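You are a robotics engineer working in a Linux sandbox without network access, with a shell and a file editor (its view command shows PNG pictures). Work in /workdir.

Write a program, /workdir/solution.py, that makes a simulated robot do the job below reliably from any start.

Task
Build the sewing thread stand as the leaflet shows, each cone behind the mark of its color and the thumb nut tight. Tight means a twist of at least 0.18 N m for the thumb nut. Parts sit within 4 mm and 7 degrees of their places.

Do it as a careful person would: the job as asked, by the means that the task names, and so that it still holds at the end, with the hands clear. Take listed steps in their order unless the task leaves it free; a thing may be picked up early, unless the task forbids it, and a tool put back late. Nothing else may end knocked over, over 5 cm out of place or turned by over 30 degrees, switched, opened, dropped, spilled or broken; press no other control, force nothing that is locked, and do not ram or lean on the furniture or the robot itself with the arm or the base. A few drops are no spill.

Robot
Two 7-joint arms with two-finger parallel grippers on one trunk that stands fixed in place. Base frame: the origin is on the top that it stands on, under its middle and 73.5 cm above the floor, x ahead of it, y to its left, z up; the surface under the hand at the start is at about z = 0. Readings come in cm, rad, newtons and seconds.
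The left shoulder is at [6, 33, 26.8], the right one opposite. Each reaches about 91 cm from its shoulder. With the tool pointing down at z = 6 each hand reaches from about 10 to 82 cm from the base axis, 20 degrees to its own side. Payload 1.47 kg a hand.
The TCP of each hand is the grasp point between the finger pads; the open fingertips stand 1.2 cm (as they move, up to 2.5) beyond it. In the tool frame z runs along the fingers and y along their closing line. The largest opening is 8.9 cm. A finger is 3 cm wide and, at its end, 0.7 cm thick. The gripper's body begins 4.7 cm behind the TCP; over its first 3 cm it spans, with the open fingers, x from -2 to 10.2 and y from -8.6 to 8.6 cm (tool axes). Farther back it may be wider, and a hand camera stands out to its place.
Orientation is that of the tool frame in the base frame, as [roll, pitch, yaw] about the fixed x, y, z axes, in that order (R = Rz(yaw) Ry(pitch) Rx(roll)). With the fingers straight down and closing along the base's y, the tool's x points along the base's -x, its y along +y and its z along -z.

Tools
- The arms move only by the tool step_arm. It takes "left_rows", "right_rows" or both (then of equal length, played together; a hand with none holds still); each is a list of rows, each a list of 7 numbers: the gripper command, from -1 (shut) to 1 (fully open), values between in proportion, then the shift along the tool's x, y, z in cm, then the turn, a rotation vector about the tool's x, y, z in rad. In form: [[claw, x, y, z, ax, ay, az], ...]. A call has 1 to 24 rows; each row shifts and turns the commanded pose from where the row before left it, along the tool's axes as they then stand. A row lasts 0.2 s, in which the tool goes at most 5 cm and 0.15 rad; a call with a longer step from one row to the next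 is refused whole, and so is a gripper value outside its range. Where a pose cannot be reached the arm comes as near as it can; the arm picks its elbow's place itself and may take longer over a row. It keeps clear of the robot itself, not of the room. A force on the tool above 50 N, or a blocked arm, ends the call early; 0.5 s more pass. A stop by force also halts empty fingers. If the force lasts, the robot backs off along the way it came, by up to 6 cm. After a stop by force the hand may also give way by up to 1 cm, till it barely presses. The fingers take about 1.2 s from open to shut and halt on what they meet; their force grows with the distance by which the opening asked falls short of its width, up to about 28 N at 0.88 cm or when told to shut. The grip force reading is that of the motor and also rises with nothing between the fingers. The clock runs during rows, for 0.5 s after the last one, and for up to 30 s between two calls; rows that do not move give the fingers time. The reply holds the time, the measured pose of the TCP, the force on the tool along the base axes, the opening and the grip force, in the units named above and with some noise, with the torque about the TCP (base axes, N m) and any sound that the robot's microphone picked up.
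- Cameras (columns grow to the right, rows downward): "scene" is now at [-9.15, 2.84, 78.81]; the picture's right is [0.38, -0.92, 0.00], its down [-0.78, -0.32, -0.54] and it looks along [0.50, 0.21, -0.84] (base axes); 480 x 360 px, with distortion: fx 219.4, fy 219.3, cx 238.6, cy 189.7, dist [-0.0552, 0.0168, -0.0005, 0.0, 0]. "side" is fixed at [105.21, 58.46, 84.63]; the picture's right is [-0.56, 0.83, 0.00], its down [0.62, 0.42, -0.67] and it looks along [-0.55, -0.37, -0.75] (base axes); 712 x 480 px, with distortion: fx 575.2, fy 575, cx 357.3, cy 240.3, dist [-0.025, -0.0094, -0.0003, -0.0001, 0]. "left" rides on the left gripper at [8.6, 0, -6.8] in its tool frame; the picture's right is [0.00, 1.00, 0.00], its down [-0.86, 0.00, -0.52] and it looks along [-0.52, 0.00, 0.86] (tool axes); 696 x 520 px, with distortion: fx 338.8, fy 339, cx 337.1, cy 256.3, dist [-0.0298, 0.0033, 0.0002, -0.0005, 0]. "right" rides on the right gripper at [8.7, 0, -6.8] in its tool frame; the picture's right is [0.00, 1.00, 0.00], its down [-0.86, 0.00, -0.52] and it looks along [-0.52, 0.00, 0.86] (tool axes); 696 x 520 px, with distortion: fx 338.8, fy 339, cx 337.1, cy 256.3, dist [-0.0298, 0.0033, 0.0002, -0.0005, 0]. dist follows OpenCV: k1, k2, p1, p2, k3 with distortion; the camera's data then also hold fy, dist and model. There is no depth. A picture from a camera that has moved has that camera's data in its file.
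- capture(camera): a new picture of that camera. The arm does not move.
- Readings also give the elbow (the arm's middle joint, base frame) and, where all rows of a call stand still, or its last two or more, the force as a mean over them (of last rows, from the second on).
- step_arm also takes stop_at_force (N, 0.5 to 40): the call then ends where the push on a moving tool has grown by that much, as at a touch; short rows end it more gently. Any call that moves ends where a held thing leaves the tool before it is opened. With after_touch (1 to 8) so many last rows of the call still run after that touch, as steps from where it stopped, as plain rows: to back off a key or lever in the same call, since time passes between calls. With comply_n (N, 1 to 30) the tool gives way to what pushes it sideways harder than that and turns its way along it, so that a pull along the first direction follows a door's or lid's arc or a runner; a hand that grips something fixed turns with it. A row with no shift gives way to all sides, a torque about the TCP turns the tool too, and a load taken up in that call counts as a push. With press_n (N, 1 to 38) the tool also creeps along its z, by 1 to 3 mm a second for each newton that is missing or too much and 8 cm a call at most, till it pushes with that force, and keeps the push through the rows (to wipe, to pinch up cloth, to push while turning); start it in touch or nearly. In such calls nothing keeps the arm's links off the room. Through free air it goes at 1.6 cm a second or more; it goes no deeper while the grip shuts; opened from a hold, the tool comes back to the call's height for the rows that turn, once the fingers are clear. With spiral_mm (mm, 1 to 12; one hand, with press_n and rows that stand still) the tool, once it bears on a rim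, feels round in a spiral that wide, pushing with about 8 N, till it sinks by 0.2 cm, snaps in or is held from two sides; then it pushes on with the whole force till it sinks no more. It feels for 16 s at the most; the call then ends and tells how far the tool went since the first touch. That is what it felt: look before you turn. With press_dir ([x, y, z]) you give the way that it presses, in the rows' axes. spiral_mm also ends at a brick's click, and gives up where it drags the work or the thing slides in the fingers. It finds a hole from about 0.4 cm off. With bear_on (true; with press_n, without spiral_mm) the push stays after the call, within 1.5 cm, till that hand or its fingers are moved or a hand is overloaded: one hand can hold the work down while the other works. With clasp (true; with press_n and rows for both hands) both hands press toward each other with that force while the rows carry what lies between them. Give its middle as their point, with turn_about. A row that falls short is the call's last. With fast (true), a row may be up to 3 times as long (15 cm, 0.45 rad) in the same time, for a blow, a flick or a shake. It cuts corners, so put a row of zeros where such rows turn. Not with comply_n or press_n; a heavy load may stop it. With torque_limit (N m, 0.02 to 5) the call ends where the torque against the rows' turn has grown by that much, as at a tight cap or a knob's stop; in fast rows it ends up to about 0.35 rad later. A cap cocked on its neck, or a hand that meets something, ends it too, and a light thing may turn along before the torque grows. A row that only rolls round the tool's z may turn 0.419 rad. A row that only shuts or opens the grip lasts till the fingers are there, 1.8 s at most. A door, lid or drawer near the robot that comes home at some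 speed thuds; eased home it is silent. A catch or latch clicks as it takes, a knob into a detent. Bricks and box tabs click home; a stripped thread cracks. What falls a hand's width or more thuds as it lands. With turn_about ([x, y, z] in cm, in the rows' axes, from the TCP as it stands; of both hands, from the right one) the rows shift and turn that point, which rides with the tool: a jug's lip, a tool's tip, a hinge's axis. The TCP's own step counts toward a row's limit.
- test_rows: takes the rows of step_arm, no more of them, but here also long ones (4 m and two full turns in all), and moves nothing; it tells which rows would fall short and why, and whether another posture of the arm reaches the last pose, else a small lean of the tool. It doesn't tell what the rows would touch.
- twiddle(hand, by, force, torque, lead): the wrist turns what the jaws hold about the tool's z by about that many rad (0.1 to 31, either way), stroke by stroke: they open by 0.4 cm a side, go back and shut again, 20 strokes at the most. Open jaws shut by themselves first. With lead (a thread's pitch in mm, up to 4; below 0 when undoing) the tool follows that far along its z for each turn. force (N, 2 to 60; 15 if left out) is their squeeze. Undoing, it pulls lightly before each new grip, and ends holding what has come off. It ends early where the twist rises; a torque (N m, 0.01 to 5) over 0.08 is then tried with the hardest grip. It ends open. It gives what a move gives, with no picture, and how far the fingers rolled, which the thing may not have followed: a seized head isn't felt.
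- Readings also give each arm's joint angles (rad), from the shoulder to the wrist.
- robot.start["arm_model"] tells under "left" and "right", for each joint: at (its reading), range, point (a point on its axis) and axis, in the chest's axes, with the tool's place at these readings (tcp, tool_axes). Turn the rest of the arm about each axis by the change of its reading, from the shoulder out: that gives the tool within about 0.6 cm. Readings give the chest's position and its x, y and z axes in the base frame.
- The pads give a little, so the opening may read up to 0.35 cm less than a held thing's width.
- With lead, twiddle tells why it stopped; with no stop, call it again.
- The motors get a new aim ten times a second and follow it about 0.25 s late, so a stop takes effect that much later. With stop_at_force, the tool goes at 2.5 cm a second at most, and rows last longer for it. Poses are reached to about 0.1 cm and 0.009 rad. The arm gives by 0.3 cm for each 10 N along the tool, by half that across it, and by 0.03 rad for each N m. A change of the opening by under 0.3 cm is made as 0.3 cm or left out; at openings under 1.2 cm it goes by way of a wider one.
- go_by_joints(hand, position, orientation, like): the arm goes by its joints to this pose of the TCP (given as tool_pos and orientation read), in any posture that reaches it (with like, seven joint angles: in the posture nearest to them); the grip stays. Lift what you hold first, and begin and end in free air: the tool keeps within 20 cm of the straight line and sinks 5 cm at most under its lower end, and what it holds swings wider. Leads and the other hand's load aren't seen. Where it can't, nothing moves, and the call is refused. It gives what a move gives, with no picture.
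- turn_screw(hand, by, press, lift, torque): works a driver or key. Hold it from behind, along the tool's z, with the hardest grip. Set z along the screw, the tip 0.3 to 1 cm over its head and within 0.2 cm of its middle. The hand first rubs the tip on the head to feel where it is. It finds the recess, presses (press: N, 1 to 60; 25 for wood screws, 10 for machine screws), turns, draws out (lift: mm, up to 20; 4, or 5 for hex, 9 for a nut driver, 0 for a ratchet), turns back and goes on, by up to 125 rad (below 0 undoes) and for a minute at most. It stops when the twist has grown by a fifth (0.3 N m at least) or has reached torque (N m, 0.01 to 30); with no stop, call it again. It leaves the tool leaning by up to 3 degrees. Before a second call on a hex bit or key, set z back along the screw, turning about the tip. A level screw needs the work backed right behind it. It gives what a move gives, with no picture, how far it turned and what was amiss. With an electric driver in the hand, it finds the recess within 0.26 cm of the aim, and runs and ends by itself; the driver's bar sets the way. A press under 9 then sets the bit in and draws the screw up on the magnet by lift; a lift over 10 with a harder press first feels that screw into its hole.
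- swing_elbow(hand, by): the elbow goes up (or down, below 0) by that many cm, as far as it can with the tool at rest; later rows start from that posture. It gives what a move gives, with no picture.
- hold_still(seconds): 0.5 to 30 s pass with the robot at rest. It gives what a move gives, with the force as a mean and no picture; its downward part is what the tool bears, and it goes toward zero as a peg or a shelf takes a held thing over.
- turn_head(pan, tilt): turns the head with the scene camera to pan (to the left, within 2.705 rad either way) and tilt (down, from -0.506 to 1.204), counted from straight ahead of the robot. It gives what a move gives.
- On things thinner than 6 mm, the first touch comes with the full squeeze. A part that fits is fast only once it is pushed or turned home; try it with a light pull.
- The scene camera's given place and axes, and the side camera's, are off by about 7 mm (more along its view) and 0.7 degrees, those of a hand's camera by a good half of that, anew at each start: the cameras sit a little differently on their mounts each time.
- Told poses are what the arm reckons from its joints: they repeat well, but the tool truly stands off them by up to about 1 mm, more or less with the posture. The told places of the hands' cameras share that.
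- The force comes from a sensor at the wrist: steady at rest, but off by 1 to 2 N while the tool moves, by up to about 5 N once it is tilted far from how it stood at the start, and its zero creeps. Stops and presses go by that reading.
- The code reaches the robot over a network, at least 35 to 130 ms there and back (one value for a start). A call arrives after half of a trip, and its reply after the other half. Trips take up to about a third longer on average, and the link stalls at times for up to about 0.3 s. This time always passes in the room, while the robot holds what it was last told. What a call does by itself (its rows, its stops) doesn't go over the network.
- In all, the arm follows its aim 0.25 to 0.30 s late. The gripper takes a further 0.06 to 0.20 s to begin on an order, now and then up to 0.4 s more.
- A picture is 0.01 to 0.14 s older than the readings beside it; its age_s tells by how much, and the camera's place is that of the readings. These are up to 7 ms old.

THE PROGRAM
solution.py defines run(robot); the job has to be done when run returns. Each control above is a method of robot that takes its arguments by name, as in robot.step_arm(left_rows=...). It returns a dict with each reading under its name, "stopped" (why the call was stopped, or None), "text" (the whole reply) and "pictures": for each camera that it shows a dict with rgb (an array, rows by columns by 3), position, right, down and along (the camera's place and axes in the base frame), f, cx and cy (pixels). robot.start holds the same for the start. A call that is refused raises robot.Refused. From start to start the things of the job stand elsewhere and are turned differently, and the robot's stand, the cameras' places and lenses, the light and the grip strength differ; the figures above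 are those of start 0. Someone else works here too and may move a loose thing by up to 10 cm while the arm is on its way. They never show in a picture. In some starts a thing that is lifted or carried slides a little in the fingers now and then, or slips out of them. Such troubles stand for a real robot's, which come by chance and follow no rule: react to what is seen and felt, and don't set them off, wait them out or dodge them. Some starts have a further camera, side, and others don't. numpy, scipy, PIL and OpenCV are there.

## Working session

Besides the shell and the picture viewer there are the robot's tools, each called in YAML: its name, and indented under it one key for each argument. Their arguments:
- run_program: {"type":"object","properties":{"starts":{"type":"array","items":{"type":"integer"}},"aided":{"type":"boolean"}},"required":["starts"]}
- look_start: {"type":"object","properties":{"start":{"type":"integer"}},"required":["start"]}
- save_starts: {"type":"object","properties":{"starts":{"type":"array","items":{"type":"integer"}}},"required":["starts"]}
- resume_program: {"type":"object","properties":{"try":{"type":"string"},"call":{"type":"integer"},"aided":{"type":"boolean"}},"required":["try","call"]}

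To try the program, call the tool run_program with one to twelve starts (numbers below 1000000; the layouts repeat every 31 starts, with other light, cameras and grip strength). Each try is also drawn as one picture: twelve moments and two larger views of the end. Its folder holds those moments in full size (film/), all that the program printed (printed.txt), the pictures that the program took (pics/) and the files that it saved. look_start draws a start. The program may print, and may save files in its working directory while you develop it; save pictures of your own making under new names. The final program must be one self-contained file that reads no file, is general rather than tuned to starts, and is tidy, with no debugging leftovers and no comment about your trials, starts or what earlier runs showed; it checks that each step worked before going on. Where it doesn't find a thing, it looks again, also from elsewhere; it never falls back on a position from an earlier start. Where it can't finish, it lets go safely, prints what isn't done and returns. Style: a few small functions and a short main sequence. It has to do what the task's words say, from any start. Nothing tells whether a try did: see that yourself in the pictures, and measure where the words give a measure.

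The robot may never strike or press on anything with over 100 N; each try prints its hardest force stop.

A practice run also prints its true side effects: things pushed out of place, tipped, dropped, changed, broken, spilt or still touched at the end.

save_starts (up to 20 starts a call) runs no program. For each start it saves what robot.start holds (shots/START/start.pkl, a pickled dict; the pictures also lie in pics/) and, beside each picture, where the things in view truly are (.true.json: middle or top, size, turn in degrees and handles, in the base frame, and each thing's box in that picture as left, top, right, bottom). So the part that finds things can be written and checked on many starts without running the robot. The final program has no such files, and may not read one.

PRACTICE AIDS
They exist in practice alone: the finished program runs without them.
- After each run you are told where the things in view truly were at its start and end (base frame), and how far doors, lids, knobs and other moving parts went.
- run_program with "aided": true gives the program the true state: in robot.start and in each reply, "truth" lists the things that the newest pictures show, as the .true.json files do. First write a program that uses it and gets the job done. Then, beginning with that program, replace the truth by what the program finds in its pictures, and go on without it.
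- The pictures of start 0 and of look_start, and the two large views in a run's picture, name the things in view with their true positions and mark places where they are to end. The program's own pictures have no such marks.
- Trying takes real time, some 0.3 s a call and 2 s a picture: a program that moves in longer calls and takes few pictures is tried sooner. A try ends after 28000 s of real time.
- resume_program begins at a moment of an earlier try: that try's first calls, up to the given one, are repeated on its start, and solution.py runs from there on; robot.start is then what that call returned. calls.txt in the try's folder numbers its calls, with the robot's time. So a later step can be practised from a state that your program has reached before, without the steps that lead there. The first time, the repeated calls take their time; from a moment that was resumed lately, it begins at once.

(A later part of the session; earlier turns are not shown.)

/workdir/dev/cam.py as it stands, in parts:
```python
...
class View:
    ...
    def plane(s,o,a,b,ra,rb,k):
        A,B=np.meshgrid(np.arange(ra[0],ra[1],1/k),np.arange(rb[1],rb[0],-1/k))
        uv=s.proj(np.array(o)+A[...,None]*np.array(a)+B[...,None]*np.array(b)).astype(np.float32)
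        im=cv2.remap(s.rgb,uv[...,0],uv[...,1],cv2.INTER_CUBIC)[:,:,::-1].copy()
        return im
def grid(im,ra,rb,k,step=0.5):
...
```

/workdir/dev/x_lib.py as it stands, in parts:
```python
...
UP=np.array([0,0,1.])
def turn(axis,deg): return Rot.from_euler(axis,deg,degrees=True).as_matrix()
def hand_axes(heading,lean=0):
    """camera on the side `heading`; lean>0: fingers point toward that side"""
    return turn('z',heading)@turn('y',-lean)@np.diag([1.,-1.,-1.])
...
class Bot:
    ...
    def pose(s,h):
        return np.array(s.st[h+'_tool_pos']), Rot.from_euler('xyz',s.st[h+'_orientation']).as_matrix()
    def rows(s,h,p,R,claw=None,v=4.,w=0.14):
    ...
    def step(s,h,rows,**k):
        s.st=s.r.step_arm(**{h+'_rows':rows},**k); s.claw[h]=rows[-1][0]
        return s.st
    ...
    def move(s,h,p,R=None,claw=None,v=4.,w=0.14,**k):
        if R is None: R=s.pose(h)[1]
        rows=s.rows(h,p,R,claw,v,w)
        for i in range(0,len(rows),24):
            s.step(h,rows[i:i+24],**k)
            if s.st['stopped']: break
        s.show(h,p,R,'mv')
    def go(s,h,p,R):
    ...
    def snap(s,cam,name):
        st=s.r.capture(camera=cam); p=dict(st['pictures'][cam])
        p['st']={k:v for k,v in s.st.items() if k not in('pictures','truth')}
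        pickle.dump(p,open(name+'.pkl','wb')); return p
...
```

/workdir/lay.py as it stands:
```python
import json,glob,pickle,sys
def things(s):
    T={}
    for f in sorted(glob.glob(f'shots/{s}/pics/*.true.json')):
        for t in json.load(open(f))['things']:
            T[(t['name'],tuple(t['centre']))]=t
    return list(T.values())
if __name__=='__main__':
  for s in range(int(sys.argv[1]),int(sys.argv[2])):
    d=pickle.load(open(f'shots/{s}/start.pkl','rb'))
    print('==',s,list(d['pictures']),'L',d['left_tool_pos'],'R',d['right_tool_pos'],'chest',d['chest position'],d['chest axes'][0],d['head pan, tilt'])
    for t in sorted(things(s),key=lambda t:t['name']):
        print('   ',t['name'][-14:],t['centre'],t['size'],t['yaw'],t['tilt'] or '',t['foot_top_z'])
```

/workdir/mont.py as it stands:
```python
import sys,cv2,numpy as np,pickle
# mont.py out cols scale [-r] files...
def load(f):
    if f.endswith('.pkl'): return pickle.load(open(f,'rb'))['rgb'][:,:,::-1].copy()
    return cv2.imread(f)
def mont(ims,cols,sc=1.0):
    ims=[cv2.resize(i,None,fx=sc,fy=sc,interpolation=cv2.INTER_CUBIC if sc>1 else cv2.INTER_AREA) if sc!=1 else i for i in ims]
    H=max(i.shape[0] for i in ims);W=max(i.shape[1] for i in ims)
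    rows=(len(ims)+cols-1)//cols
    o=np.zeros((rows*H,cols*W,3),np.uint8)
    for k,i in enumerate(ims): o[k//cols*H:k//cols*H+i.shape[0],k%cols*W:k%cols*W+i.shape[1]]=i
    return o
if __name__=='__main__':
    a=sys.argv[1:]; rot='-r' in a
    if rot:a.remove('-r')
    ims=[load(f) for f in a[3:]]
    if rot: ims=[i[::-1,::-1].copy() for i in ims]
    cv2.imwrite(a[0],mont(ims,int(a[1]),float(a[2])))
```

run_program:
  starts: [0]

```text
start 0: the program ran to its end; ended at 38 s after 76 calls; force stops 0; side effects: none; picture: runs/006_start0/film.png
truly, at the start (base frame, cm): thread stand foot middle [50.0, 10.6, 2.7], turned -180.0 degrees; mast middle [67.0, 8.5, 8.7], turned -180.0 degrees; spindle middle [34.0, 19.0, 4.9], turned -180.0 degrees; cone holder middle [85.4, 6.7, 2.5], turned 123.0 degrees; red mini cone middle [22.9, 7.1, 4.5], turned 104.0 degrees; spindle middle [29.5, 19.0, 4.9], turned -180.0 degrees; cone holder middle [52.4, 32.2, 1.6], turned 78.0 degrees; yellow mini cone middle [74.0, 8.5, 4.5], turned -180.0 degrees; spindle middle [25.0, 19.0, 4.9], turned -180.0 degrees; cone holder middle [12.7, 23.9, 2.5], turned -177.0 degrees; blue mini cone middle [32.2, 8.5, 4.5], turned -180.0 degrees; guide arm middle [74.5, 23.5, 2.5], turned -180.0 degrees; thumb nut middle [18.0, 22.0, 1.7], turned -180.0 degrees; thread stand leaflet middle [53.1, -11.6, 13.3], turned -168.0 degrees; thread stand parts board middle [50.0, 16.0, 1.6], turned -180.0 degrees
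truly, at the end (base frame, cm): thread stand foot middle [50.0, 10.6, 2.7], turned -180.0 degrees; mast middle [67.0, 8.5, 8.7], turned -180.0 degrees; spindle middle [34.0, 19.0, 4.9], turned -180.0 degrees; cone holder middle [85.4, 6.7, 2.5], turned 123.0 degrees; red mini cone middle [22.9, 7.1, 4.5], turned 104.0 degrees; spindle middle [29.5, 19.0, 4.9], turned -180.0 degrees; cone holder middle [52.4, 32.2, 1.6], turned 78.0 degrees; yellow mini cone middle [74.0, 8.5, 4.5], turned -180.0 degrees; spindle middle [25.0, 19.0, 4.9], turned -180.0 degrees; cone holder middle [12.7, 23.9, 2.5], turned -177.0 degrees; blue mini cone middle [32.2, 8.5, 4.5], turned -180.0 degrees; guide arm middle [74.5, 23.5, 2.5], turned -180.0 degrees; thumb nut middle [18.0, 22.0, 1.7], turned -180.0 degrees; thread stand parts board middle [50.0, 16.0, 1.6], turned -180.0 degrees
t by 4.4 cm and 0.017 rad; another posture of the arm reaches the last pose)
14 0 -10 None every row is in reach
14 60 0 None left hand would fall short: row 1 (row 1: joint 4 at its end (1 is at the shoulder); short by 4.4 cm and 0.122 rad; no clear posture reaches the last pose from here; it does with the tool turned by [0
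14 90 0 None left hand would fall short: row 1 (row 1: joint 4 at its end (1 is at the shoulder); short by 4.3 cm and 0.175 rad; no clear posture reaches the last pose from here; it does with the tool turned by [0
14 90 20 None left hand would fall short: row 1 (row 1: the arm would meet the robot's body; short by 4.0 cm and 0.157 rad; no clear posture reaches the last pose from here; it does with the tool turned by [0.0, 0.
14 120 20 None every row is in reach
14 135 30 [ 0.3  -0.25  0.01  3.01 -0.3   0.88  2.92] every row is in reach
14 135 45 None every row is in reach
14 160 30 None every row is in reach
14 160 45 None every row is in reach
14 -90 0 None left hand would fall short: row 1 (row 1: joint 4 at its end (1 is at the shoulder); short by 4.3 cm and 0.175 rad; no clear posture reaches the last pose from here; it does with the tool turned by [0
14 -135 30 [-0.3  -0.25 -0.01  3.01  0.3   0.88 -2.92] every row is in reach
14 -160 45 None every row is in reach
17 0 0 None left hand would fall short: row 1 (row 1: joint 4 at its end (1 is at the shoulder); short by 1.1 cm and 0.0 rad; another posture of the arm reaches the last pose)
17 0 -10 None every row is in reach
17 60 0 None left hand would fall short: row 1 (row 1: the arm would meet the robot's body; short by 2.2 cm and 0.07 rad; another posture of the arm reaches the last pose)
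17 90 0 None left hand would fall short: row 1 (row 1: the arm would meet the robot's body; short by 2.1 cm and 0.087 rad; another posture of the arm reaches the last pose)
17 90 20 None every row is in reach
17 120 20 [ 0.22 -0.37  0.01  3.09 -0.39  0.71  2.66] every row is in reach
17 135 30 [ 0.26 -0.15  0.01  2.91 -0.33  0.87  2.9 ] every row is in reach
17 135 45 [ 0.35  0.11  0.01  2.71 -0.34  1.08  3.  ] every row is in reach
17 160 30 None every row is in reach
17 160 45 None every row is in reach
17 -90 0 None left hand would fall short: row 1 (row 1: joint 4 at its end (1 is at the shoulder); short by 1.1 cm and 0.052 rad; another posture of the arm reaches the last pose)
17 -135 30 [-0.26 -0.15 -0.01  2.91  0.33  0.87 -2.9 ] every row is in reach
17 -160 45 None every row is in reach
```

```bash
cd /workdir; head -19 runs/006_start0/printed.txt | cut -c1-170 | sed 's/F \[.*\] gap 8.88//'; grep -E '^(10|12) ' runs/006_start0/printed.txt | sed 's/left hand would fall short: row 1 (row 1: //; s/(1 is at the shoulder)//' | cut -c1-150
cat > /tmp/a.py <<'E'
import sys;sys.path[:0]=['dev','.']
from cam import *
from mont import mont
ims=[]
for n,ax in [('g0',1),('g1',1),('g2',1),('g3',0),('g4',0),('g5',1)]:
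    v=View('runs/006_start0/'+n+'.pkl');st=v.p['st'];R=Rot.from_euler('xyz',st['left_orientation']).as_matrix()
    ra,rb=(-13,13),(-4,26)
    ims.append(grid(v.plane(st['left_tool_pos'],R[:,ax],-R[:,2],ra,rb,22),ra,rb,22,2))
cv2.imwrite('/tmp/m.png',mont(ims,3))
E
python3 /tmp/a.py
```

```text
mv r [ 35 -30  42] err [-0.08 -0.08  0.05] 0.002  t 2.2 q [ 0.5  -0.6  -0.25  2.   -0.14  1.72 -2.87] 
go r [ 30. -36.  42.] err [ 0.05 -0.02 -0.02] 0.003  t 4.3 q [-0.15 -0.72  0.02  2.09  0.01  1.77 -1.71] 
go l [45. 35. 35.] err [0.   0.   0.02] 0.004  t 8.1 q [-0.07 -0.29  0.01  1.99  0.    1.44 -0.05] 
go l [50. 18. 22.] err [-0.06 -0.02  0.03] 0.004  t 11.1 q [ 0.07 -0.01 -0.07  2.21  0.88  1.13 -2.04] 
no ik [50.   11.97 46.81]
4.39
0.0
mv l [50 18 22] err [0.01 0.01 0.  ] 0.003 F [-0.3, -0.3, -0.6] gap 0.0 t 17.4 q [ 0.07 -0.01 -0.06  2.21  0.88  1.12 -0.47] 
8.88
mv l [50 18 22] err [0.01 0.04 0.03] 0.003  t 22.6 q [ 0.06 -0.01 -0.05  2.21  0.88  1.13  1.09] 
go r [ 40. -15.  50.] err [-0.02 -0.02  0.  ] 0.005  t 27.3 q [ 0.13 -0.35  0.02  1.72  0.53  1.67  1.8 ] 
go l [50. 35. 25.] err [-0.08  0.04 -0.03] 0.002  t 29.4 q [-0.04 -0.24 -0.    2.28  0.01  0.93 -0.05] 
go l [88. 34. 12.] err [ 0.   -0.05 -0.07] 0.006  t 31.5 q [-0.02  0.98  0.01  1.24  0.02  0.14 -0.04] 
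no ik [45. 12. 62.]
go r [ 30. -25.  50.] err [-0.01 -0.01  0.03] 0.005  t 33.1 q [ 0.33 -0.56 -0.    1.74  0.    1.96  1.89] 
go l [50. 35. 25.] err [-0.06 -0.02  0.04] 0.008  t 35.2 q [-0.04 -0.24 -0.    2.28  0.01  0.92 -0.05] 
10 0 0 None left hand would fall short: row 1 (row 1: joint 2, 4 at its end (1 is at the shoulder); short by 8.1 cm and 0.035 rad; no clear posture reaches the last pose 
10 0 -10 None left hand would fall short: row 1 (row 1: joint 4 at its end (1 is at the shoulder); short by 3.8 cm and 0.035 rad; no clear posture reaches the last pose f
10 60 0 None left hand would fall short: row 1 (row 1: joint 2, 4 at its end (1 is at the shoulder); short by 8.1 cm and 0.209 rad; no clear posture reaches the last pose
10 0 0 None joint 2, 4 at its end ; short by 8.1 cm and 0.035 rad; no clear posture reaches the last pose from here; it does with the tool turned by
10 0 -10 None joint 4 at its end ; short by 3.8 cm and 0.035 rad; no clear posture reaches the last pose from here; it does with the tool turned by [-
10 60 0 None joint 2, 4 at its end ; short by 8.1 cm and 0.209 rad; no clear posture reaches the last pose from here)
10 90 0 None joint 2, 4 at its end ; short by 8.1 cm and 0.297 rad; no clear posture reaches the last pose from here)
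10 90 20 None the arm would meet the robot's body; short by 8.0 cm and 0.297 rad; no clear posture reaches the last pose from here)
10 120 20 None the arm would meet the robot's body; short by 5.3 cm and 0.279 rad; no clear posture reaches the last pose from here)
10 135 30 None the arm would meet the robot's body; short by 5.8 cm and 0.332 rad; no clear posture reaches the last pose from here)
10 135 45 None the arm would meet the robot's body; short by 4.7 cm and 0.279 rad; no clear posture reaches the last pose from here)
10 160 30 None the arm would meet the robot's body; short by 2.5 cm and 0.157 rad; no clear posture reaches the last pose from here; it does with the 
10 160 45 None the arm would meet the robot's body; short by 2.1 cm and 0.14 rad; no clear posture reaches the last pose from here; it does with the t
10 -90 0 None joint 2, 4 at its end ; short by 8.1 cm and 0.297 rad; no clear posture reaches the last pose from here)
10 -135 30 None the arm would meet the robot's body; short by 4.7 cm and 0.262 rad; no clear posture reaches the last pose from here)
10 -160 45 None the arm would meet the robot's body; short by 1.7 cm and 0.122 rad; no clear posture reaches the last pose from here; it does with the
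12 0 0 None joint 4 at its end ; short by 6.7 cm and 0.017 rad; no clear posture reaches the last pose from here; it does with the tool turned by [-
12 0 -10 None the arm would meet the robot's body; short by 2.0 cm and 0.017 rad; another posture of the arm reaches the last pose)
12 60 0 None joint 2, 4 at its end ; short by 6.2 cm and 0.175 rad; no clear posture reaches the last pose from here)
12 90 0 None joint 4 at its end ; short by 6.5 cm and 0.262 rad; no clear posture reaches the last pose from here)
12 90 20 None the arm would meet the robot's body; short by 5.3 cm and 0.209 rad; no clear posture reaches the last pose from here)
12 120 20 None the arm would meet the robot's body; short by 2.9 cm and 0.157 rad; no clear posture reaches the last pose from here)
12 135 30 [ 0.33 -0.32  0.01  3.07 -0.28  0.89  2.93] the arm would meet the robot's body; short by 1.9 cm and 0.122 rad; no clear posture reaches the
12 135 45 None the arm would meet the robot's body; short by 1.8 cm and 0.105 rad; no clear posture reaches the last pose from here; it does with the 
12 160 30 None the arm would meet the robot's body; short by 0.6 cm and 0.035 rad; no clear posture reaches the last pose from here; it does with the 
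12 160 45 None every row is in reach
12 -90 0 None joint 4 at its end ; short by 6.5 cm and 0.262 rad; no clear posture reaches the last pose from here)
12 -135 30 [-0.33 -0.32 -0.01  3.07  0.28  0.89 -2.93] the arm would meet the robot's body; short by 1.8 cm and 0.105 rad; no clear posture reaches th
12 -160 45 None every row is in reach
```

View /tmp/m.png

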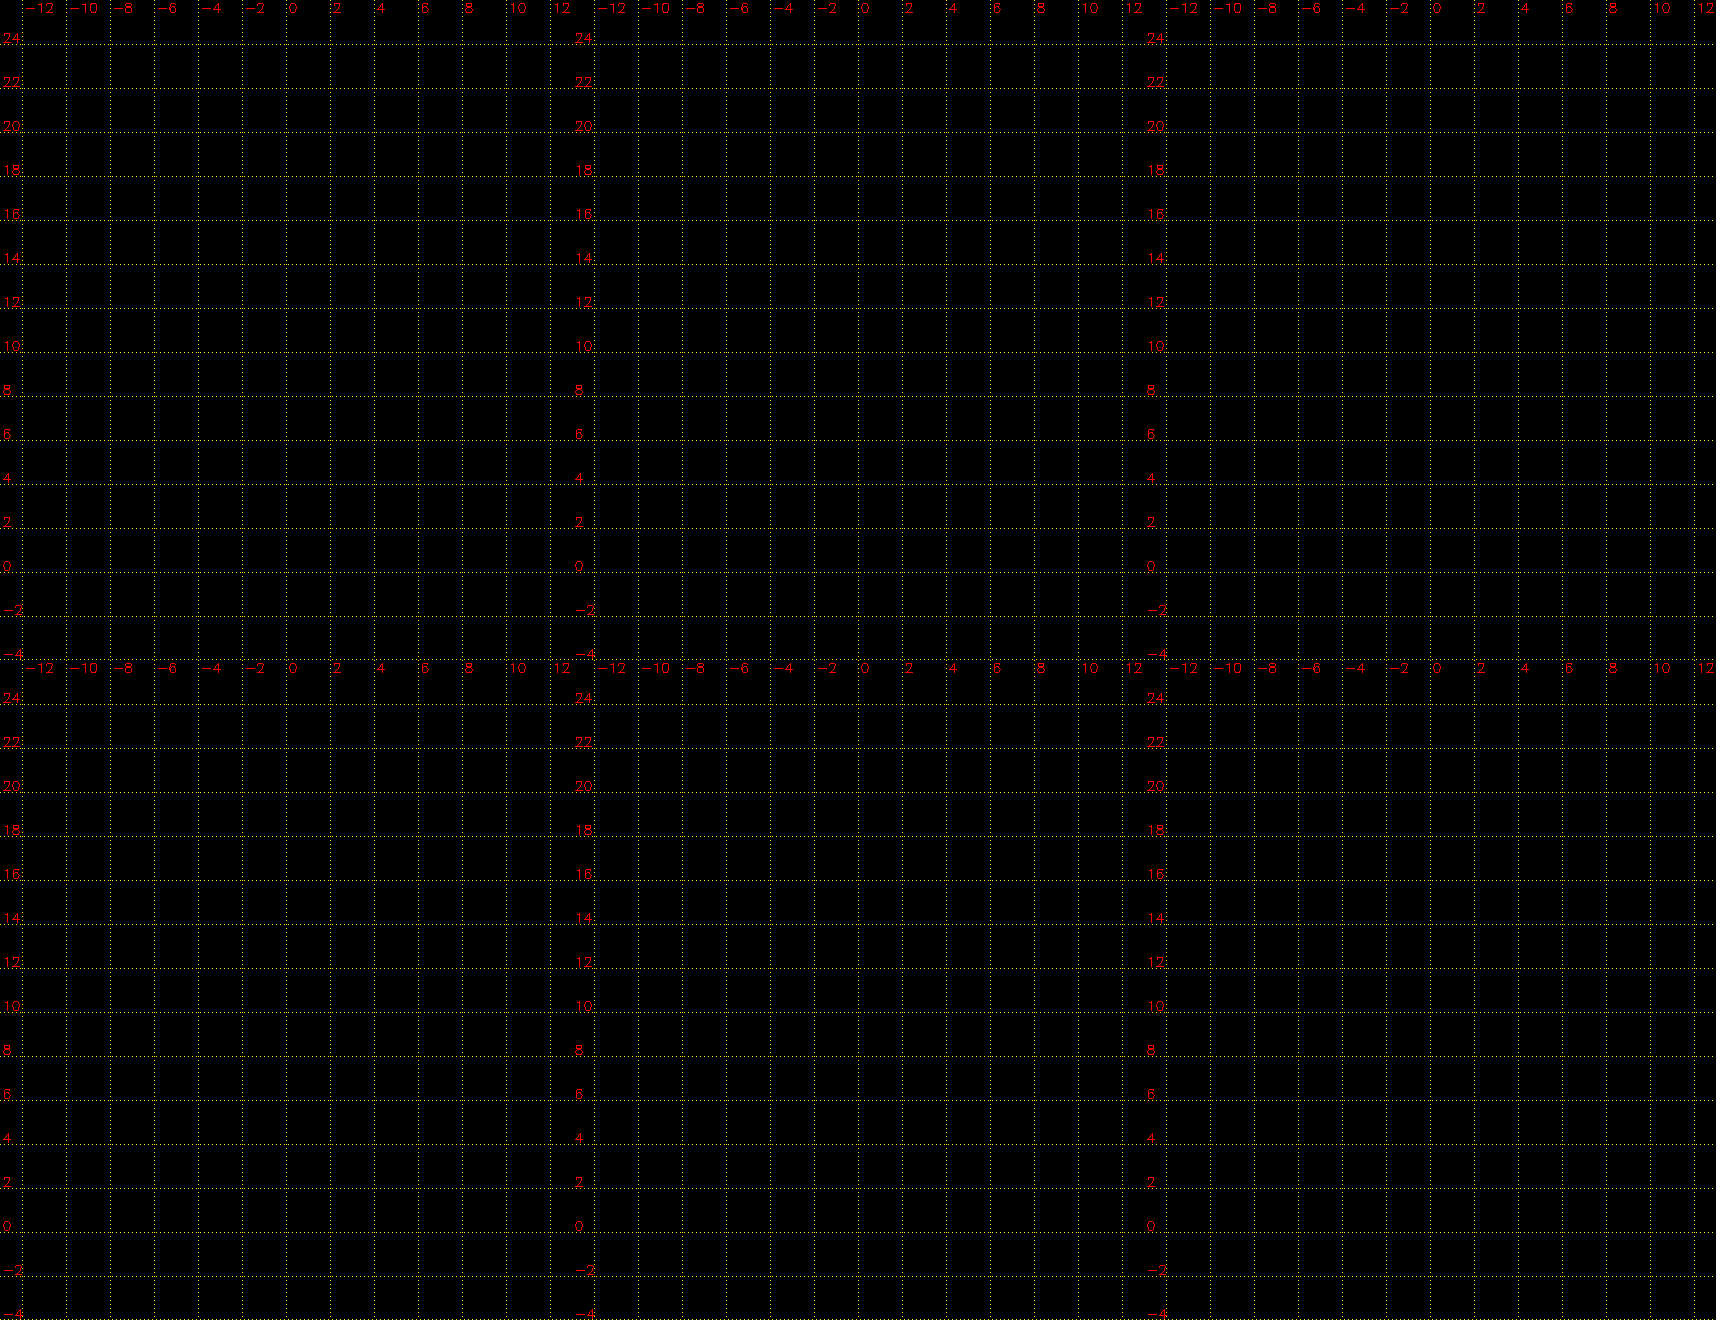

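```bash
cd /workdir; cat > dev/e4.py <<'E'
def run(robot):
    b=Bot(robot)
    b.move('right',[35,-30,42],hand_axes(180))
    b.go('right',[30,-36,42],hand_axes(90))
    b.go('left',[45,35,35],hand_axes(0))
    b.go('left',[35,0,22],hand_axes(-90,50))
    R=hand_axes(-90,-10); cam=np.array([35,7,29])-32*(R@np.array([-0.518,0,0.8555]))
    b.go('right',[35,-20,48],R)
    b.move('right',cam-R@np.array([8.6,0,-6.8]),R)
    b.snap('right','g0')
    b.step('left',[[0,0,0,0,0,0,0]]); print(b.st['left_finger_gap'])
    b.snap('right','g1')
    b.step('left',[[-1,0,0,0,0,0,0]]); print(b.st['left_finger_gap'])
    b.snap('right','g2')
    b.move('left',[35,0,22],hand_axes(-90,50)@turn('z',-90))
    b.snap('right','g3')
    b.step('left',[[1,0,0,0,0,0,0]]); print(b.st['left_finger_gap'])
    b.snap('right','g4')
    b.move('left',[35,0,22],hand_axes(-90,50)@turn('z',-179))
    b.snap('right','g5')
E
cat dev/x_lib.py dev/e4.py > solution.py
```

```text
(no output)
```

run_program:
  starts: [0]

```text
start 0: the program ran to its end; ended at 29 s after 17 calls; force stops 0; side effects: none; picture: runs/007_start0/film.png
truly, at the start (base frame, cm): thread stand foot middle [50.0, 10.6, 2.7], turned -180.0 degrees; mast middle [67.0, 8.5, 8.7], turned -180.0 degrees; spindle middle [34.0, 19.0, 4.9], turned -180.0 degrees; cone holder middle [85.4, 6.7, 2.5], turned 123.0 degrees; red mini cone middle [22.9, 7.1, 4.5], turned 104.0 degrees; spindle middle [29.5, 19.0, 4.9], turned -180.0 degrees; cone holder middle [52.4, 32.2, 1.6], turned 78.0 degrees; yellow mini cone middle [74.0, 8.5, 4.5], turned -180.0 degrees; spindle middle [25.0, 19.0, 4.9], turned -180.0 degrees; cone holder middle [12.7, 23.9, 2.5], turned -177.0 degrees; blue mini cone middle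 [32.2, 8.5, 4.5], turned -180.0 degrees; guide arm middle [74.5, 23.5, 2.5], turned -180.0 degrees; thumb nut middle [18.0, 22.0, 1.7], turned -180.0 degrees; thread stand leaflet middle [53.1, -11.6, 13.3], turned -168.0 degrees; thread stand parts board middle [50.0, 16.0, 1.6], turned -180.0 degrees
truly, at the end (base frame, cm): thread stand foot middle [50.0, 10.6, 2.7], turned -180.0 degrees; mast middle [67.0, 8.5, 8.7], turned -180.0 degrees; spindle middle [34.0, 19.0, 4.9], turned -180.0 degrees; cone holder middle [85.4, 6.7, 2.5], turned 123.0 degrees; red mini cone middle [22.9, 7.1, 4.5], turned 104.0 degrees; spindle middle [29.5, 19.0, 4.9], turned -180.0 degrees; cone holder middle [52.4, 32.2, 1.6], turned 78.0 degrees; yellow mini cone middle [74.0, 8.5, 4.5], turned -180.0 degrees; spindle middle [25.0, 19.0, 4.9], turned -180.0 degrees; cone holder middle [12.7, 23.9, 2.5], turned -177.0 degrees; blue mini cone middle [32.2, 8.5, 4.5], turned -180.0 degrees; guide arm middle [74.5, 23.5, 2.5], turned -180.0 degrees; thumb nut middle [18.0, 22.0, 1.7], turned -180.0 degrees; thread stand leaflet middle [53.1, -11.6, 13.3], turned -168.0 degrees; thread stand parts board middle [50.0, 16.0, 1.6], turned -180.0 degrees
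mv r [ 35 -30  42] err [-0.07 -0.08  0.05] 0.002 F [0.2, -0.2, 0.1] gap 8.88 t 2.2 q [ 0.5  -0.6  -0.25  2.   -0.14  1.72 -2.87] 
go r [ 30. -36.  42.] err [-0.03 -0.08 -0.04] 0.002 F [0.0, 0.1, 0.0] gap 8.88 t 4.3 q [-0.15 -0.72  0.01  2.09  0.01  1.77 -1.71] 
go l [45. 35. 35.] err [-0.04  0.01  0.03] 0.005 F [0.0, 0.0, -0.1] gap 8.88 t 8.1 q [-0.06 -0.3   0.01  2.    0.    1.44 -0.06] 
go l [35.  0. 22.] err [-0.02 -0.01 -0.01] 0.003 F [-0.3, -0.4, -0.6] gap 8.88 t 10.9 q [ 0.63 -0.32 -0.01  2.6   1.27  0.71 -1.91] 
go r [ 35. -20.  48.] err [ 0.02 -0.04  0.  ] 0.002 F [0.0, -0.1, -0.1] gap 8.88 t 15.7 q [ 0.26 -0.46  0.01  1.77  0.18  1.78  1.88] 
mv r [35.   -4.43 47.88] err [-0.06  0.12 -0.01] 0.004 F [0.3, 0.2, 0.0] gap 8.88 t 17.2 q [ 0.32 -0.24  0.3   1.58  0.21  1.69  2.22] 
4.39
0.0
mv l [35  0 22] err [-0.02 -0.02 -0.05] 0.003 F [-0.3, -0.4, -0.7] gap 0.0 t 23.5 q [ 0.54 -0.32  0.08  2.6   1.28  0.73 -0.34] 
8.88
mv l [35  0 22] err [ 0.06 -0.02  0.05] 0.002 F [0.2, -0.5, -0.6] gap 8.88 t 28.6 q [ 0.46 -0.32  0.15  2.59  1.3   0.76  1.2 ]
```

```bash
cd /workdir; sed -i 's/006_start0/007_start0/; s/,22),ra,rb,22,2/,18),ra,rb,18,2/' /tmp/a.py; python3 /tmp/a.py
```

```text
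(no output)
```

View /tmp/m.png

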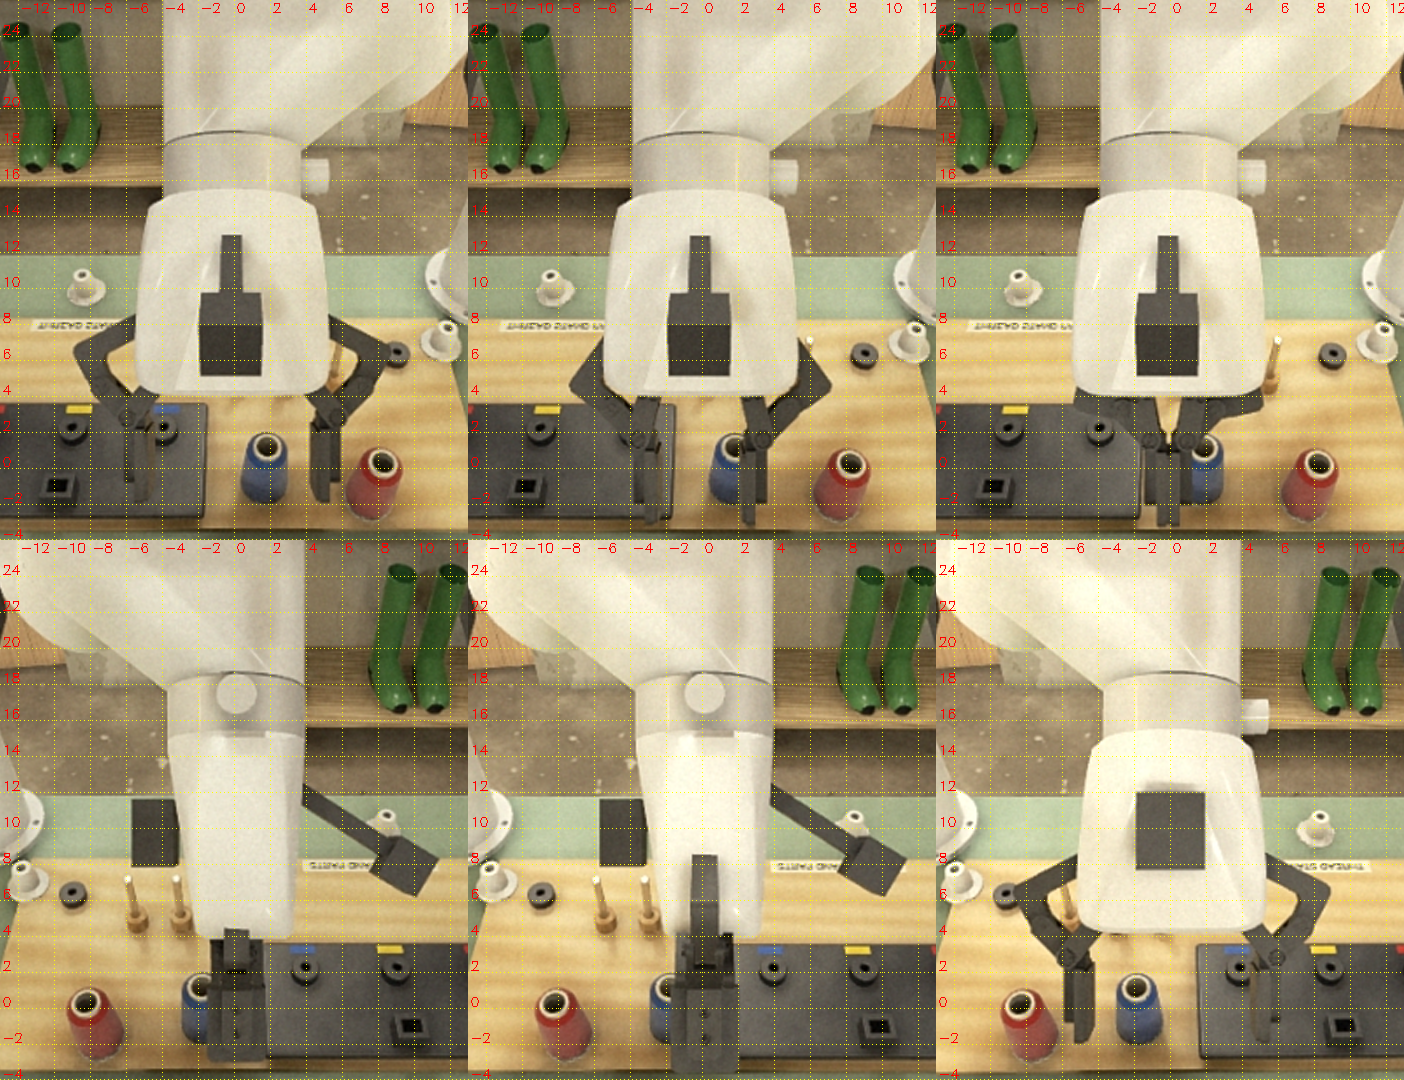

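```bash
cd /workdir; python3 lay.py 7 8 | cut -c1-90; cat >> dev/x_lib.py <<'E'
def extra(st):
    return ' | '.join(l for l in st['text'].split('\n') if not any(l.startswith(k) for k in('time_s','right','chest','head','left_joint','left_elbow','left joints','left_orien')))
def claw(gap): return float(np.clip(gap/4.45-1,-1,1))
def tr(st,name,near=None):
    T=[t for t in st['truth'] if name in t['name']]
    if near is not None: T.sort(key=lambda t:np.linalg.norm(np.array(t['centre'][:2])-near[:2]))
    return T[0] if T else None
E
cat > dev/e5.py <<'E'
def run(robot):
    b=Bot(robot); L='left'
    def grip(g): b.step(L,[[claw(g),0,0,0,0,0,0]]); print('grip',extra(b.st))
    def down(d,f,**k):
        p,R=b.pose(L); b.step(L,b.rows(L,p-d*UP,R,v=.5),stop_at_force=f,**k); print('down',extra(b.st))
    def press(f,n=6,**k):
        R=b.pose(L)[1]
        b.step(L,[[b.claw[L],0,0,0,0,0,0]]*n,press_n=f,press_dir=(R.T@-UP).tolist(),**k); print('press',extra(b.st))
    def see(name,what,near=None):
        b.snap(L,name); b.st=robot.hold_still(seconds=.5); t=tr(b.st,what,near); print('   TRUTH',t and (t['centre'],t['yaw'],t['tilt'],t['foot_top_z']))
    b.move('right',[35,-30,42],hand_axes(180))
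    b.go(L,[45,35,35],hand_axes(0)); grip(5)
    R=hand_axes(0)
    b.go(L,[67,8.5,21],R); b.move(L,[67,8.5,15],R); see('m0','mast'); grip(0); see('m1','mast')
    b.move(L,[67,8.5,21],R); b.go(L,[50,6.67,21],R); b.move(L,[50,6.67,19.2],R); see('m2','mast')
    down(4,6); see('m3','mast'); press(15); press(30); see('m4','mast'); press(1); grip(5); see('m5','mast')
    b.move(L,[50,6.67,25],R); see('m6','mast')
    for i,(sx,bx) in enumerate([(34,58.5),(29.5,50),(25,41.5)]):
        R=hand_axes(-90,40); grip(2.6); off=-1.0*R[:,2]
        g=np.array([sx,19,7.5])+off
        b.go(L,g+[0,0,17],R); b.move(L,g+[0,0,5],R); b.move(L,g,R); see('s%d0'%i,'spindle',g); grip(0)
        b.move(L,g+[0,0,8],R); t=np.array([bx,12.67,7.5+2.6])+off
        b.move(L,t+[0,0,5],R); b.move(L,t+[0,0,.5],R); see('s%d1'%i,'spindle',t)
        down(4,6); see('s%d2'%i,'spindle',t); press(15); press(30); press(1); grip(2.6); see('s%d3'%i,'spindle',t)
        b.move(L,t+[0,0,5],R);b.move(L,t+[0,5,15],R)
E
cat dev/x_lib.py dev/e5.py > solution.py
```

```text
== 7 ['scene', 'right', 'left', 'side'] L [32.68, 46.36, 35.86] R [38.86, 4.82, 28.16] che
    blue mini cone [32.2, 8.5, 4.5] [4.4, 4.4, 7.1] -180.0  [0.9, 8.0]
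    cone holder [72.1, 31.8, 1.6] [4.4, 4.4, 3.2] 144.0  [0.0, 3.2]
    cone holder [41.4, 24.8, 2.5] [4.4, 4.4, 3.2] 61.0  [0.9, 4.1]
    cone holder [35.3, 32.4, 1.6] [4.4, 4.4, 3.2] 45.0  [0.0, 3.2]
    guide arm [74.5, 23.5, 2.5] [21.0, 2.2, 0.8] -180.0  [2.1, 2.9]
    mast [67.0, 8.5, 8.7] [2.4, 2.9, 15.5] -180.0  [0.9, 16.4]
    red mini cone [24.5, 8.5, 4.5] [4.4, 4.4, 7.1] -180.0  [0.9, 8.0]
    spindle [34.0, 19.0, 4.9] [0.8, 0.8, 8.0] -180.0  [0.9, 8.9]
    spindle [29.5, 19.0, 4.9] [0.8, 0.8, 8.0] -180.0  [0.9, 8.9]
    spindle [25.0, 19.0, 4.9] [0.8, 0.8, 8.0] -180.0  [0.9, 8.9]
    ead stand foot [50.0, 10.6, 2.7] [25.0, 11.3, 3.6] -180.0  [0.9, 4.5]
     stand leaflet [51.5, -11.1, 13.3] [42.0, 19.3, 26.5] -175.0  [0.0, 26.5]
    nd parts board [50.0, 16.0, 1.6] [76.0, 23.5, 3.1] -180.0  [0.0, 3.1]
    thumb nut [18.0, 22.0, 1.7] [2.8, 2.8, 1.6] -180.0  [0.9, 2.5]
    llow mini cone [74.0, 8.5, 4.5] [4.4, 4.4, 7.1] -180.0  [0.9, 8.0]
```

run_program:
  starts: [7]
  aided: true

```text
start 7: the program ran to its end; ended at 115 s after 98 calls; force stops 0; side effects: none; picture: runs/008_start7/film.png
truly, at the start (base frame, cm): thread stand foot middle [50.0, 10.6, 2.7], turned -180.0 degrees; mast middle [67.0, 8.5, 8.7], turned -180.0 degrees; spindle middle [34.0, 19.0, 4.9], turned -180.0 degrees; cone holder middle [72.1, 31.8, 1.6], turned 144.0 degrees; red mini cone middle [24.5, 8.5, 4.5], turned -180.0 degrees; spindle middle [29.5, 19.0, 4.9], turned -180.0 degrees; cone holder middle [41.4, 24.8, 2.5], turned 61.0 degrees; yellow mini cone middle [74.0, 8.5, 4.5], turned -180.0 degrees; spindle middle [25.0, 19.0, 4.9], turned -180.0 degrees; cone holder middle [35.3, 32.4, 1.6], turned 45.0 degrees; blue mini cone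 middle [32.2, 8.5, 4.5], turned -180.0 degrees; guide arm middle [74.5, 23.5, 2.5], turned -180.0 degrees; thumb nut middle [18.0, 22.0, 1.7], turned -180.0 degrees; thread stand leaflet middle [51.5, -11.1, 13.3], turned -175.0 degrees; thread stand parts board middle [50.0, 16.0, 1.6], turned -180.0 degrees
truly, at the end (base frame, cm): thread stand foot middle [50.0, 10.6, 2.7], turned -180.0 degrees; mast middle [50.0, 6.7, 10.1], turned -180.0 degrees; spindle middle [58.5, 12.7, 6.3], turned -179.0 degrees; cone holder middle [72.1, 31.8, 1.6], turned 144.0 degrees; red mini cone middle [24.5, 8.5, 4.5], turned -180.0 degrees; spindle middle [50.0, 12.7, 6.3], turned -179.0 degrees; cone holder middle [41.4, 24.8, 2.5], turned 61.0 degrees; yellow mini cone middle [74.0, 8.5, 4.5], turned -180.0 degrees; spindle middle [25.0, 19.0, 4.9], turned -180.0 degrees; cone holder middle [35.3, 32.4, 1.6], turned 45.0 degrees; blue mini cone middle [32.2, 8.5, 4.5], turned -180.0 degrees; guide arm middle [74.5, 23.5, 2.5], turned -180.0 degrees; thumb nut middle [18.0, 22.0, 1.7], turned -180.0 degrees; thread stand parts board middle [50.0, 16.0, 1.6], turned -180.0 degrees; thread stand leaflet middle [51.5, -11.1, 13.3], turned -175.0 degrees
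 left_gripper_force: 0.0
go l [25.   19.64 25.27] err [-0.02  0.06 -0.02] 0.007 F [-0.7, 0.4, -0.4] gap 2.56 t 90.7 q [-0.04 -1.09 -0.05  2.88  0.66  1.43 -1.75] 
mv l [25.   19.64 13.27] err [-0.02 -0.01  0.03] 0.007 F [-1.1, 0.3, -0.4] gap 2.56 t 92.5 q [-0.47 -0.96  0.48  3.08  1.09  1.4  -2.25] 
mv l [25.   19.64  8.27] err [0.06 0.01 4.82] 0.01 F [-1.0, 0.3, -0.3] gap 2.56 t 93.2 q [-0.46 -0.96  0.48  3.08  1.1   1.39 -2.25] 
   TRUTH ([25.0, 19.0, 4.9], -180.0, 0, [0.9, 8.9])
grip left_tool_pos: [25.06, 19.64, 13.09] | left_ft_force: [-0.8, 0.3, -0.3] | left_mean force: [-0.93, 0.33, -0.37] | left_moment: [-0.11, -0.1, 0.11] | left_finger_gap: 0.0 | left_gripper_force: 22.4
mv l [25.   19.64 16.27] err [-0.04 -0.   -0.01] 0.007 F [-1.3, 0.3, -0.2] gap 0.0 t 96.3 q [-0.47 -1.06  0.4   3.05  1.01  1.5  -2.16] 
mv l [41.5  13.31 15.87] err [-0.07 -0.02 -0.15] 0.005 F [-1.1, 0.4, -0.1] gap 0.0 t 98.7 q [-0.62 -0.23  0.81  2.53  1.11  1.   -2.14] 
mv l [41.5  13.31 11.37] err [-0.03 -0.05  0.08] 0.005 F [-1.1, 0.2, -0.3] gap 0.0 t 99.7 q [-0.61 -0.07  0.85  2.56  1.12  0.83 -2.22] 
   TRUTH ([50.0, 12.7, 6.3], -179.0, 0, [2.3, 10.3])
down left_tool_pos: [41.48, 13.35, 7.49] | left_ft_force: [-1.2, 0.5, -0.3] | left_moment: [-0.13, -0.14, 0.15] | left_finger_gap: 0.0 | left_gripper_force: 22.9
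   TRUTH ([50.0, 12.7, 6.3], -179.0, 0, [2.3, 10.3])
press left_tool_pos: [41.63, 13.34, 6.52] | left_ft_force: [-5.2, 2.1, 15.2] | left_mean force: [-4.35, 1.98, 11.45] | left_moment: [-0.19, -0.06, 0.12] | left_finger_gap: 0.0 | left_gripper_force: 23.0
press left_tool_pos: [41.64, 13.34, 6.52] | left_ft_force: [-9.6, 3.1, 28.1] | left_mean force: [-9.91, 3.35, 28.52] | left_moment: [-0.19, 0.02, 0.17] | left_finger_gap: 0.0 | left_gripper_force: 22.6
press left_tool_pos: [41.55, 13.28, 6.5] | left_ft_force: [-1.7, 0.7, 2.6] | left_mean force: [-1.81, 0.68, 3.7] | left_moment: [-0.11, -0.1, 0.11] | left_finger_gap: 0.0 | left_gripper_force: 22.5
grip left_tool_pos: [41.55, 13.27, 6.37] | left_ft_force: [-0.9, 0.3, -0.2] | left_mean force: [-0.77, 0.46, 1.58] | left_moment: [-0.11, -0.11, 0.13] | left_finger_gap: 2.6 | left_gripper_force: 0.1
   TRUTH ([50.0, 12.7, 6.3], -179.0, 0, [2.3, 10.3])
mv l [41.5  13.31 15.87] err [-0.06  0.01  0.03] 0.001 F [-1.1, 0.2, -0.3] gap 2.6 t 113.8 q [-0.59 -0.23  0.78  2.53  1.1   0.99 -2.13] 
mv l [41.5  18.31 25.87] err [-0.02  0.05 -0.08] 0.005 F [-1.1, 0.1, -0.6] gap 2.6 t 115.0 q [-0.66 -0.44  0.58  2.41  0.96  1.37 -2.04]
```

```bash
cd /workdir; head -42 runs/008_start7/printed.txt | sed 's/left_//g; s/| moment: \[[^]]*\]//; s/ q \[.*//' | cut -c1-260; python3 mont.py /tmp/m.png 3 0.8 -r runs/008_start7/{m0,m1,m2,s10,s11,s13}.pkl
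```

```text
mv r [ 35 -30  42] err [-0.03 -0.04 -0.09] 0.002 F [0.0, 0.0, 0.1] gap 8.88 t 2.8
go l [45. 35. 35.] err [0.01 0.   0.04] 0.005 F [-0.4, -0.2, 0.0] gap 8.88 t 6.4
grip tool_pos: [45.01, 35.01, 35.04] | ft_force: [-0.4, -0.1, 0.0] | mean force: [-0.37, -0.18, 0.01]  | finger_gap: 5.01 | gripper_force: 0.1
go l [67.   8.5 21. ] err [0.04 0.07 0.08] 0.002 F [-0.3, 0.1, 0.1] gap 5.01 t 10.5
mv l [67.   8.5 15. ] err [-0.05 -0.05 -0.02] 0.002 F [-0.3, 0.1, -0.1] gap 5.01 t 12.3
   TRUTH ([67.0, 8.5, 8.7], -180.0, 0, [0.9, 16.4])
grip tool_pos: [66.96, 8.45, 15.0] | ft_force: [-0.3, 0.1, 0.1] | mean force: [-0.34, 0.02, 0.04]  | finger_gap: 2.89 | gripper_force: 27.5
   TRUTH ([67.0, 8.5, 8.7], -180.0, 0, [0.9, 16.4])
mv l [67.   8.5 21. ] err [-0.02 -0.09 -0.11] 0.008 F [-0.1, 0.0, -1.3] gap 2.89 t 16.9
go l [50.    6.67 21.  ] err [-0.06 -0.03  0.02] 0.005 F [-0.2, 0.1, -0.7] gap 2.89 t 18.6
mv l [50.    6.67 19.2 ] err [ 0.06  0.04 -0.02] 0.009 F [-0.2, 0.0, -1.0] gap 2.89 t 19.6
   TRUTH ([50.1, 6.7, 12.8], 180.0, 0, [5.1, 20.6])
down tool_pos: [50.06, 6.74, 16.38] | ft_force: [-0.4, 0.1, 0.4]  | finger_gap: 2.89 | gripper_force: 28.4 | stopped in row 8 (left hand): the force on the tool changed by as much as was asked; the commanded pose now lies on the row's line, as far along as the
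   TRUTH ([50.1, 6.7, 10.1], 180.0, 0, [2.3, 17.8])
press tool_pos: [50.2, 6.59, 16.4] | ft_force: [-3.1, 1.8, 14.2] | mean force: [-3.16, 1.75, 12.01]  | finger_gap: 2.89 | gripper_force: 28.0
press tool_pos: [50.47, 6.34, 16.27] | ft_force: [-5.9, 1.5, 28.2] | mean force: [-5.48, 2.24, 25.32]  | finger_gap: 2.89 | gripper_force: 28.1
   TRUTH ([50.3, 6.5, 10.1], -180.0, 3, [2.2, 17.9])
press tool_pos: [50.13, 6.64, 16.25] | ft_force: [2.2, 0.0, 0.1] | mean force: [1.13, -0.4, 5.47]  | finger_gap: 2.89 | gripper_force: 27.9
grip tool_pos: [50.08, 6.63, 16.2] | ft_force: [-0.1, -0.1, 0.0] | mean force: [0.28, 0.01, 0.32]  | finger_gap: 5.01 | gripper_force: 0.0
   TRUTH ([50.0, 6.7, 10.1], -180.0, 0, [2.3, 17.8])
mv l [50.    6.67 25.  ] err [ 0.04  0.01 -0.08] 0.006 F [-0.1, -0.1, -0.2] gap 5.01 t 34.0
   TRUTH ([50.0, 6.7, 10.1], -180.0, 0, [2.3, 17.8])
grip tool_pos: [50.05, 6.67, 25.0] | ft_force: [-0.3, 0.0, 0.2] | mean force: [-0.25, 0.13, 0.11]  | finger_gap: 2.6 | gripper_force: 0.0
go l [34.   19.64 25.27] err [ 0.05 -0.02  0.04] 0.001 F [-0.9, 0.2, 0.0] gap 2.6 t 39.8
mv l [34.   19.64 13.27] err [-0.05  0.08 -0.05] 0.003 F [-1.1, 0.6, -0.3] gap 2.6 t 41.2
mv l [34.   19.64  8.27] err [ 0.04 -0.02  0.02] 0.007 F [-1.1, 0.8, -0.5] gap 2.6 t 42.2
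   TRUTH ([34.0, 19.0, 4.9], -180.0, 0, [0.9, 8.9])
grip tool_pos: [34.03, 19.58, 8.28] | ft_force: [-1.2, 0.2, -0.4] | mean force: [-1.19, 0.17, -0.36]  | finger_gap: 0.81 | gripper_force: 27.6
mv l [34.   19.64 16.27] err [-0.04  0.01 -0.02] 0.006 F [-0.7, 0.2, -0.6] gap 0.81 t 45.9
mv l [58.5  13.31 15.87] err [ 0.15  0.06 -0.06] 0.006 F [-0.9, 0.3, -0.6] gap 0.81 t 47.9
mv l [58.5  13.31 11.37] err [-0.02  0.01  0.03] 0.009 F [-0.8, 0.3, -0.5] gap 0.81 t 48.9
   TRUTH ([58.5, 12.8, 8.0], -180.0, 0, [4.0, 12.0])
down tool_pos: [58.52, 13.28, 9.68] | ft_force: [-1.1, 0.3, 0.2]  | finger_gap: 0.81 | gripper_force: 27.7 | stopped in row 6 (left hand): the force on the tool changed by as much as was asked; the commanded pose now lies on the row's line, as far along as the
   TRUTH ([58.5, 12.7, 6.3], -180.0, 0, [2.3, 10.3])
press tool_pos: [58.56, 13.27, 9.67] | ft_force: [-5.8, 1.9, 13.7] | mean force: [-6.02, 1.55, 13.2]  | finger_gap: 0.81 | gripper_force: 27.9
press tool_pos: [58.6, 13.24, 9.62] | ft_force: [-12.1, 2.9, 29.0] | mean force: [-11.49, 2.89, 27.25]  | finger_gap: 0.81 | gripper_force: 27.5
press tool_pos: [58.49, 13.27, 9.64] | ft_force: [-0.4, -1.7, 0.0] | mean force: [-1.74, -0.77, 4.69]  | finger_gap: 0.81 | gripper_force: 28.4
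grip tool_pos: [58.43, 13.34, 9.56] | ft_force: [-0.8, 0.5, -0.2] | mean force: [-0.74, 0.03, -0.16]  | finger_gap: 2.56 | gripper_force: 0.0
   TRUTH ([58.5, 12.8, 6.3], -179.0, 0, [2.3, 10.3])
mv l [58.5  13.31 15.87] err [-0.03 -0.   -0.02] 0.004 F [-0.5, 0.4, -0.5] gap 2.56 t 61.6
mv l [58.5  18.31 25.87] err [0.01 0.08 0.03] 0.004 F [-0.9, 0.1, -0.1] gap 2.56 t 62.8
grip tool_pos: [58.54, 18.36, 25.89] | ft_force: [-0.7, 0.3, -0.1] | mean force: [-0.81, 0.23, -0.13]  | finger_gap: 2.56 | gripper_force: 0.0
```

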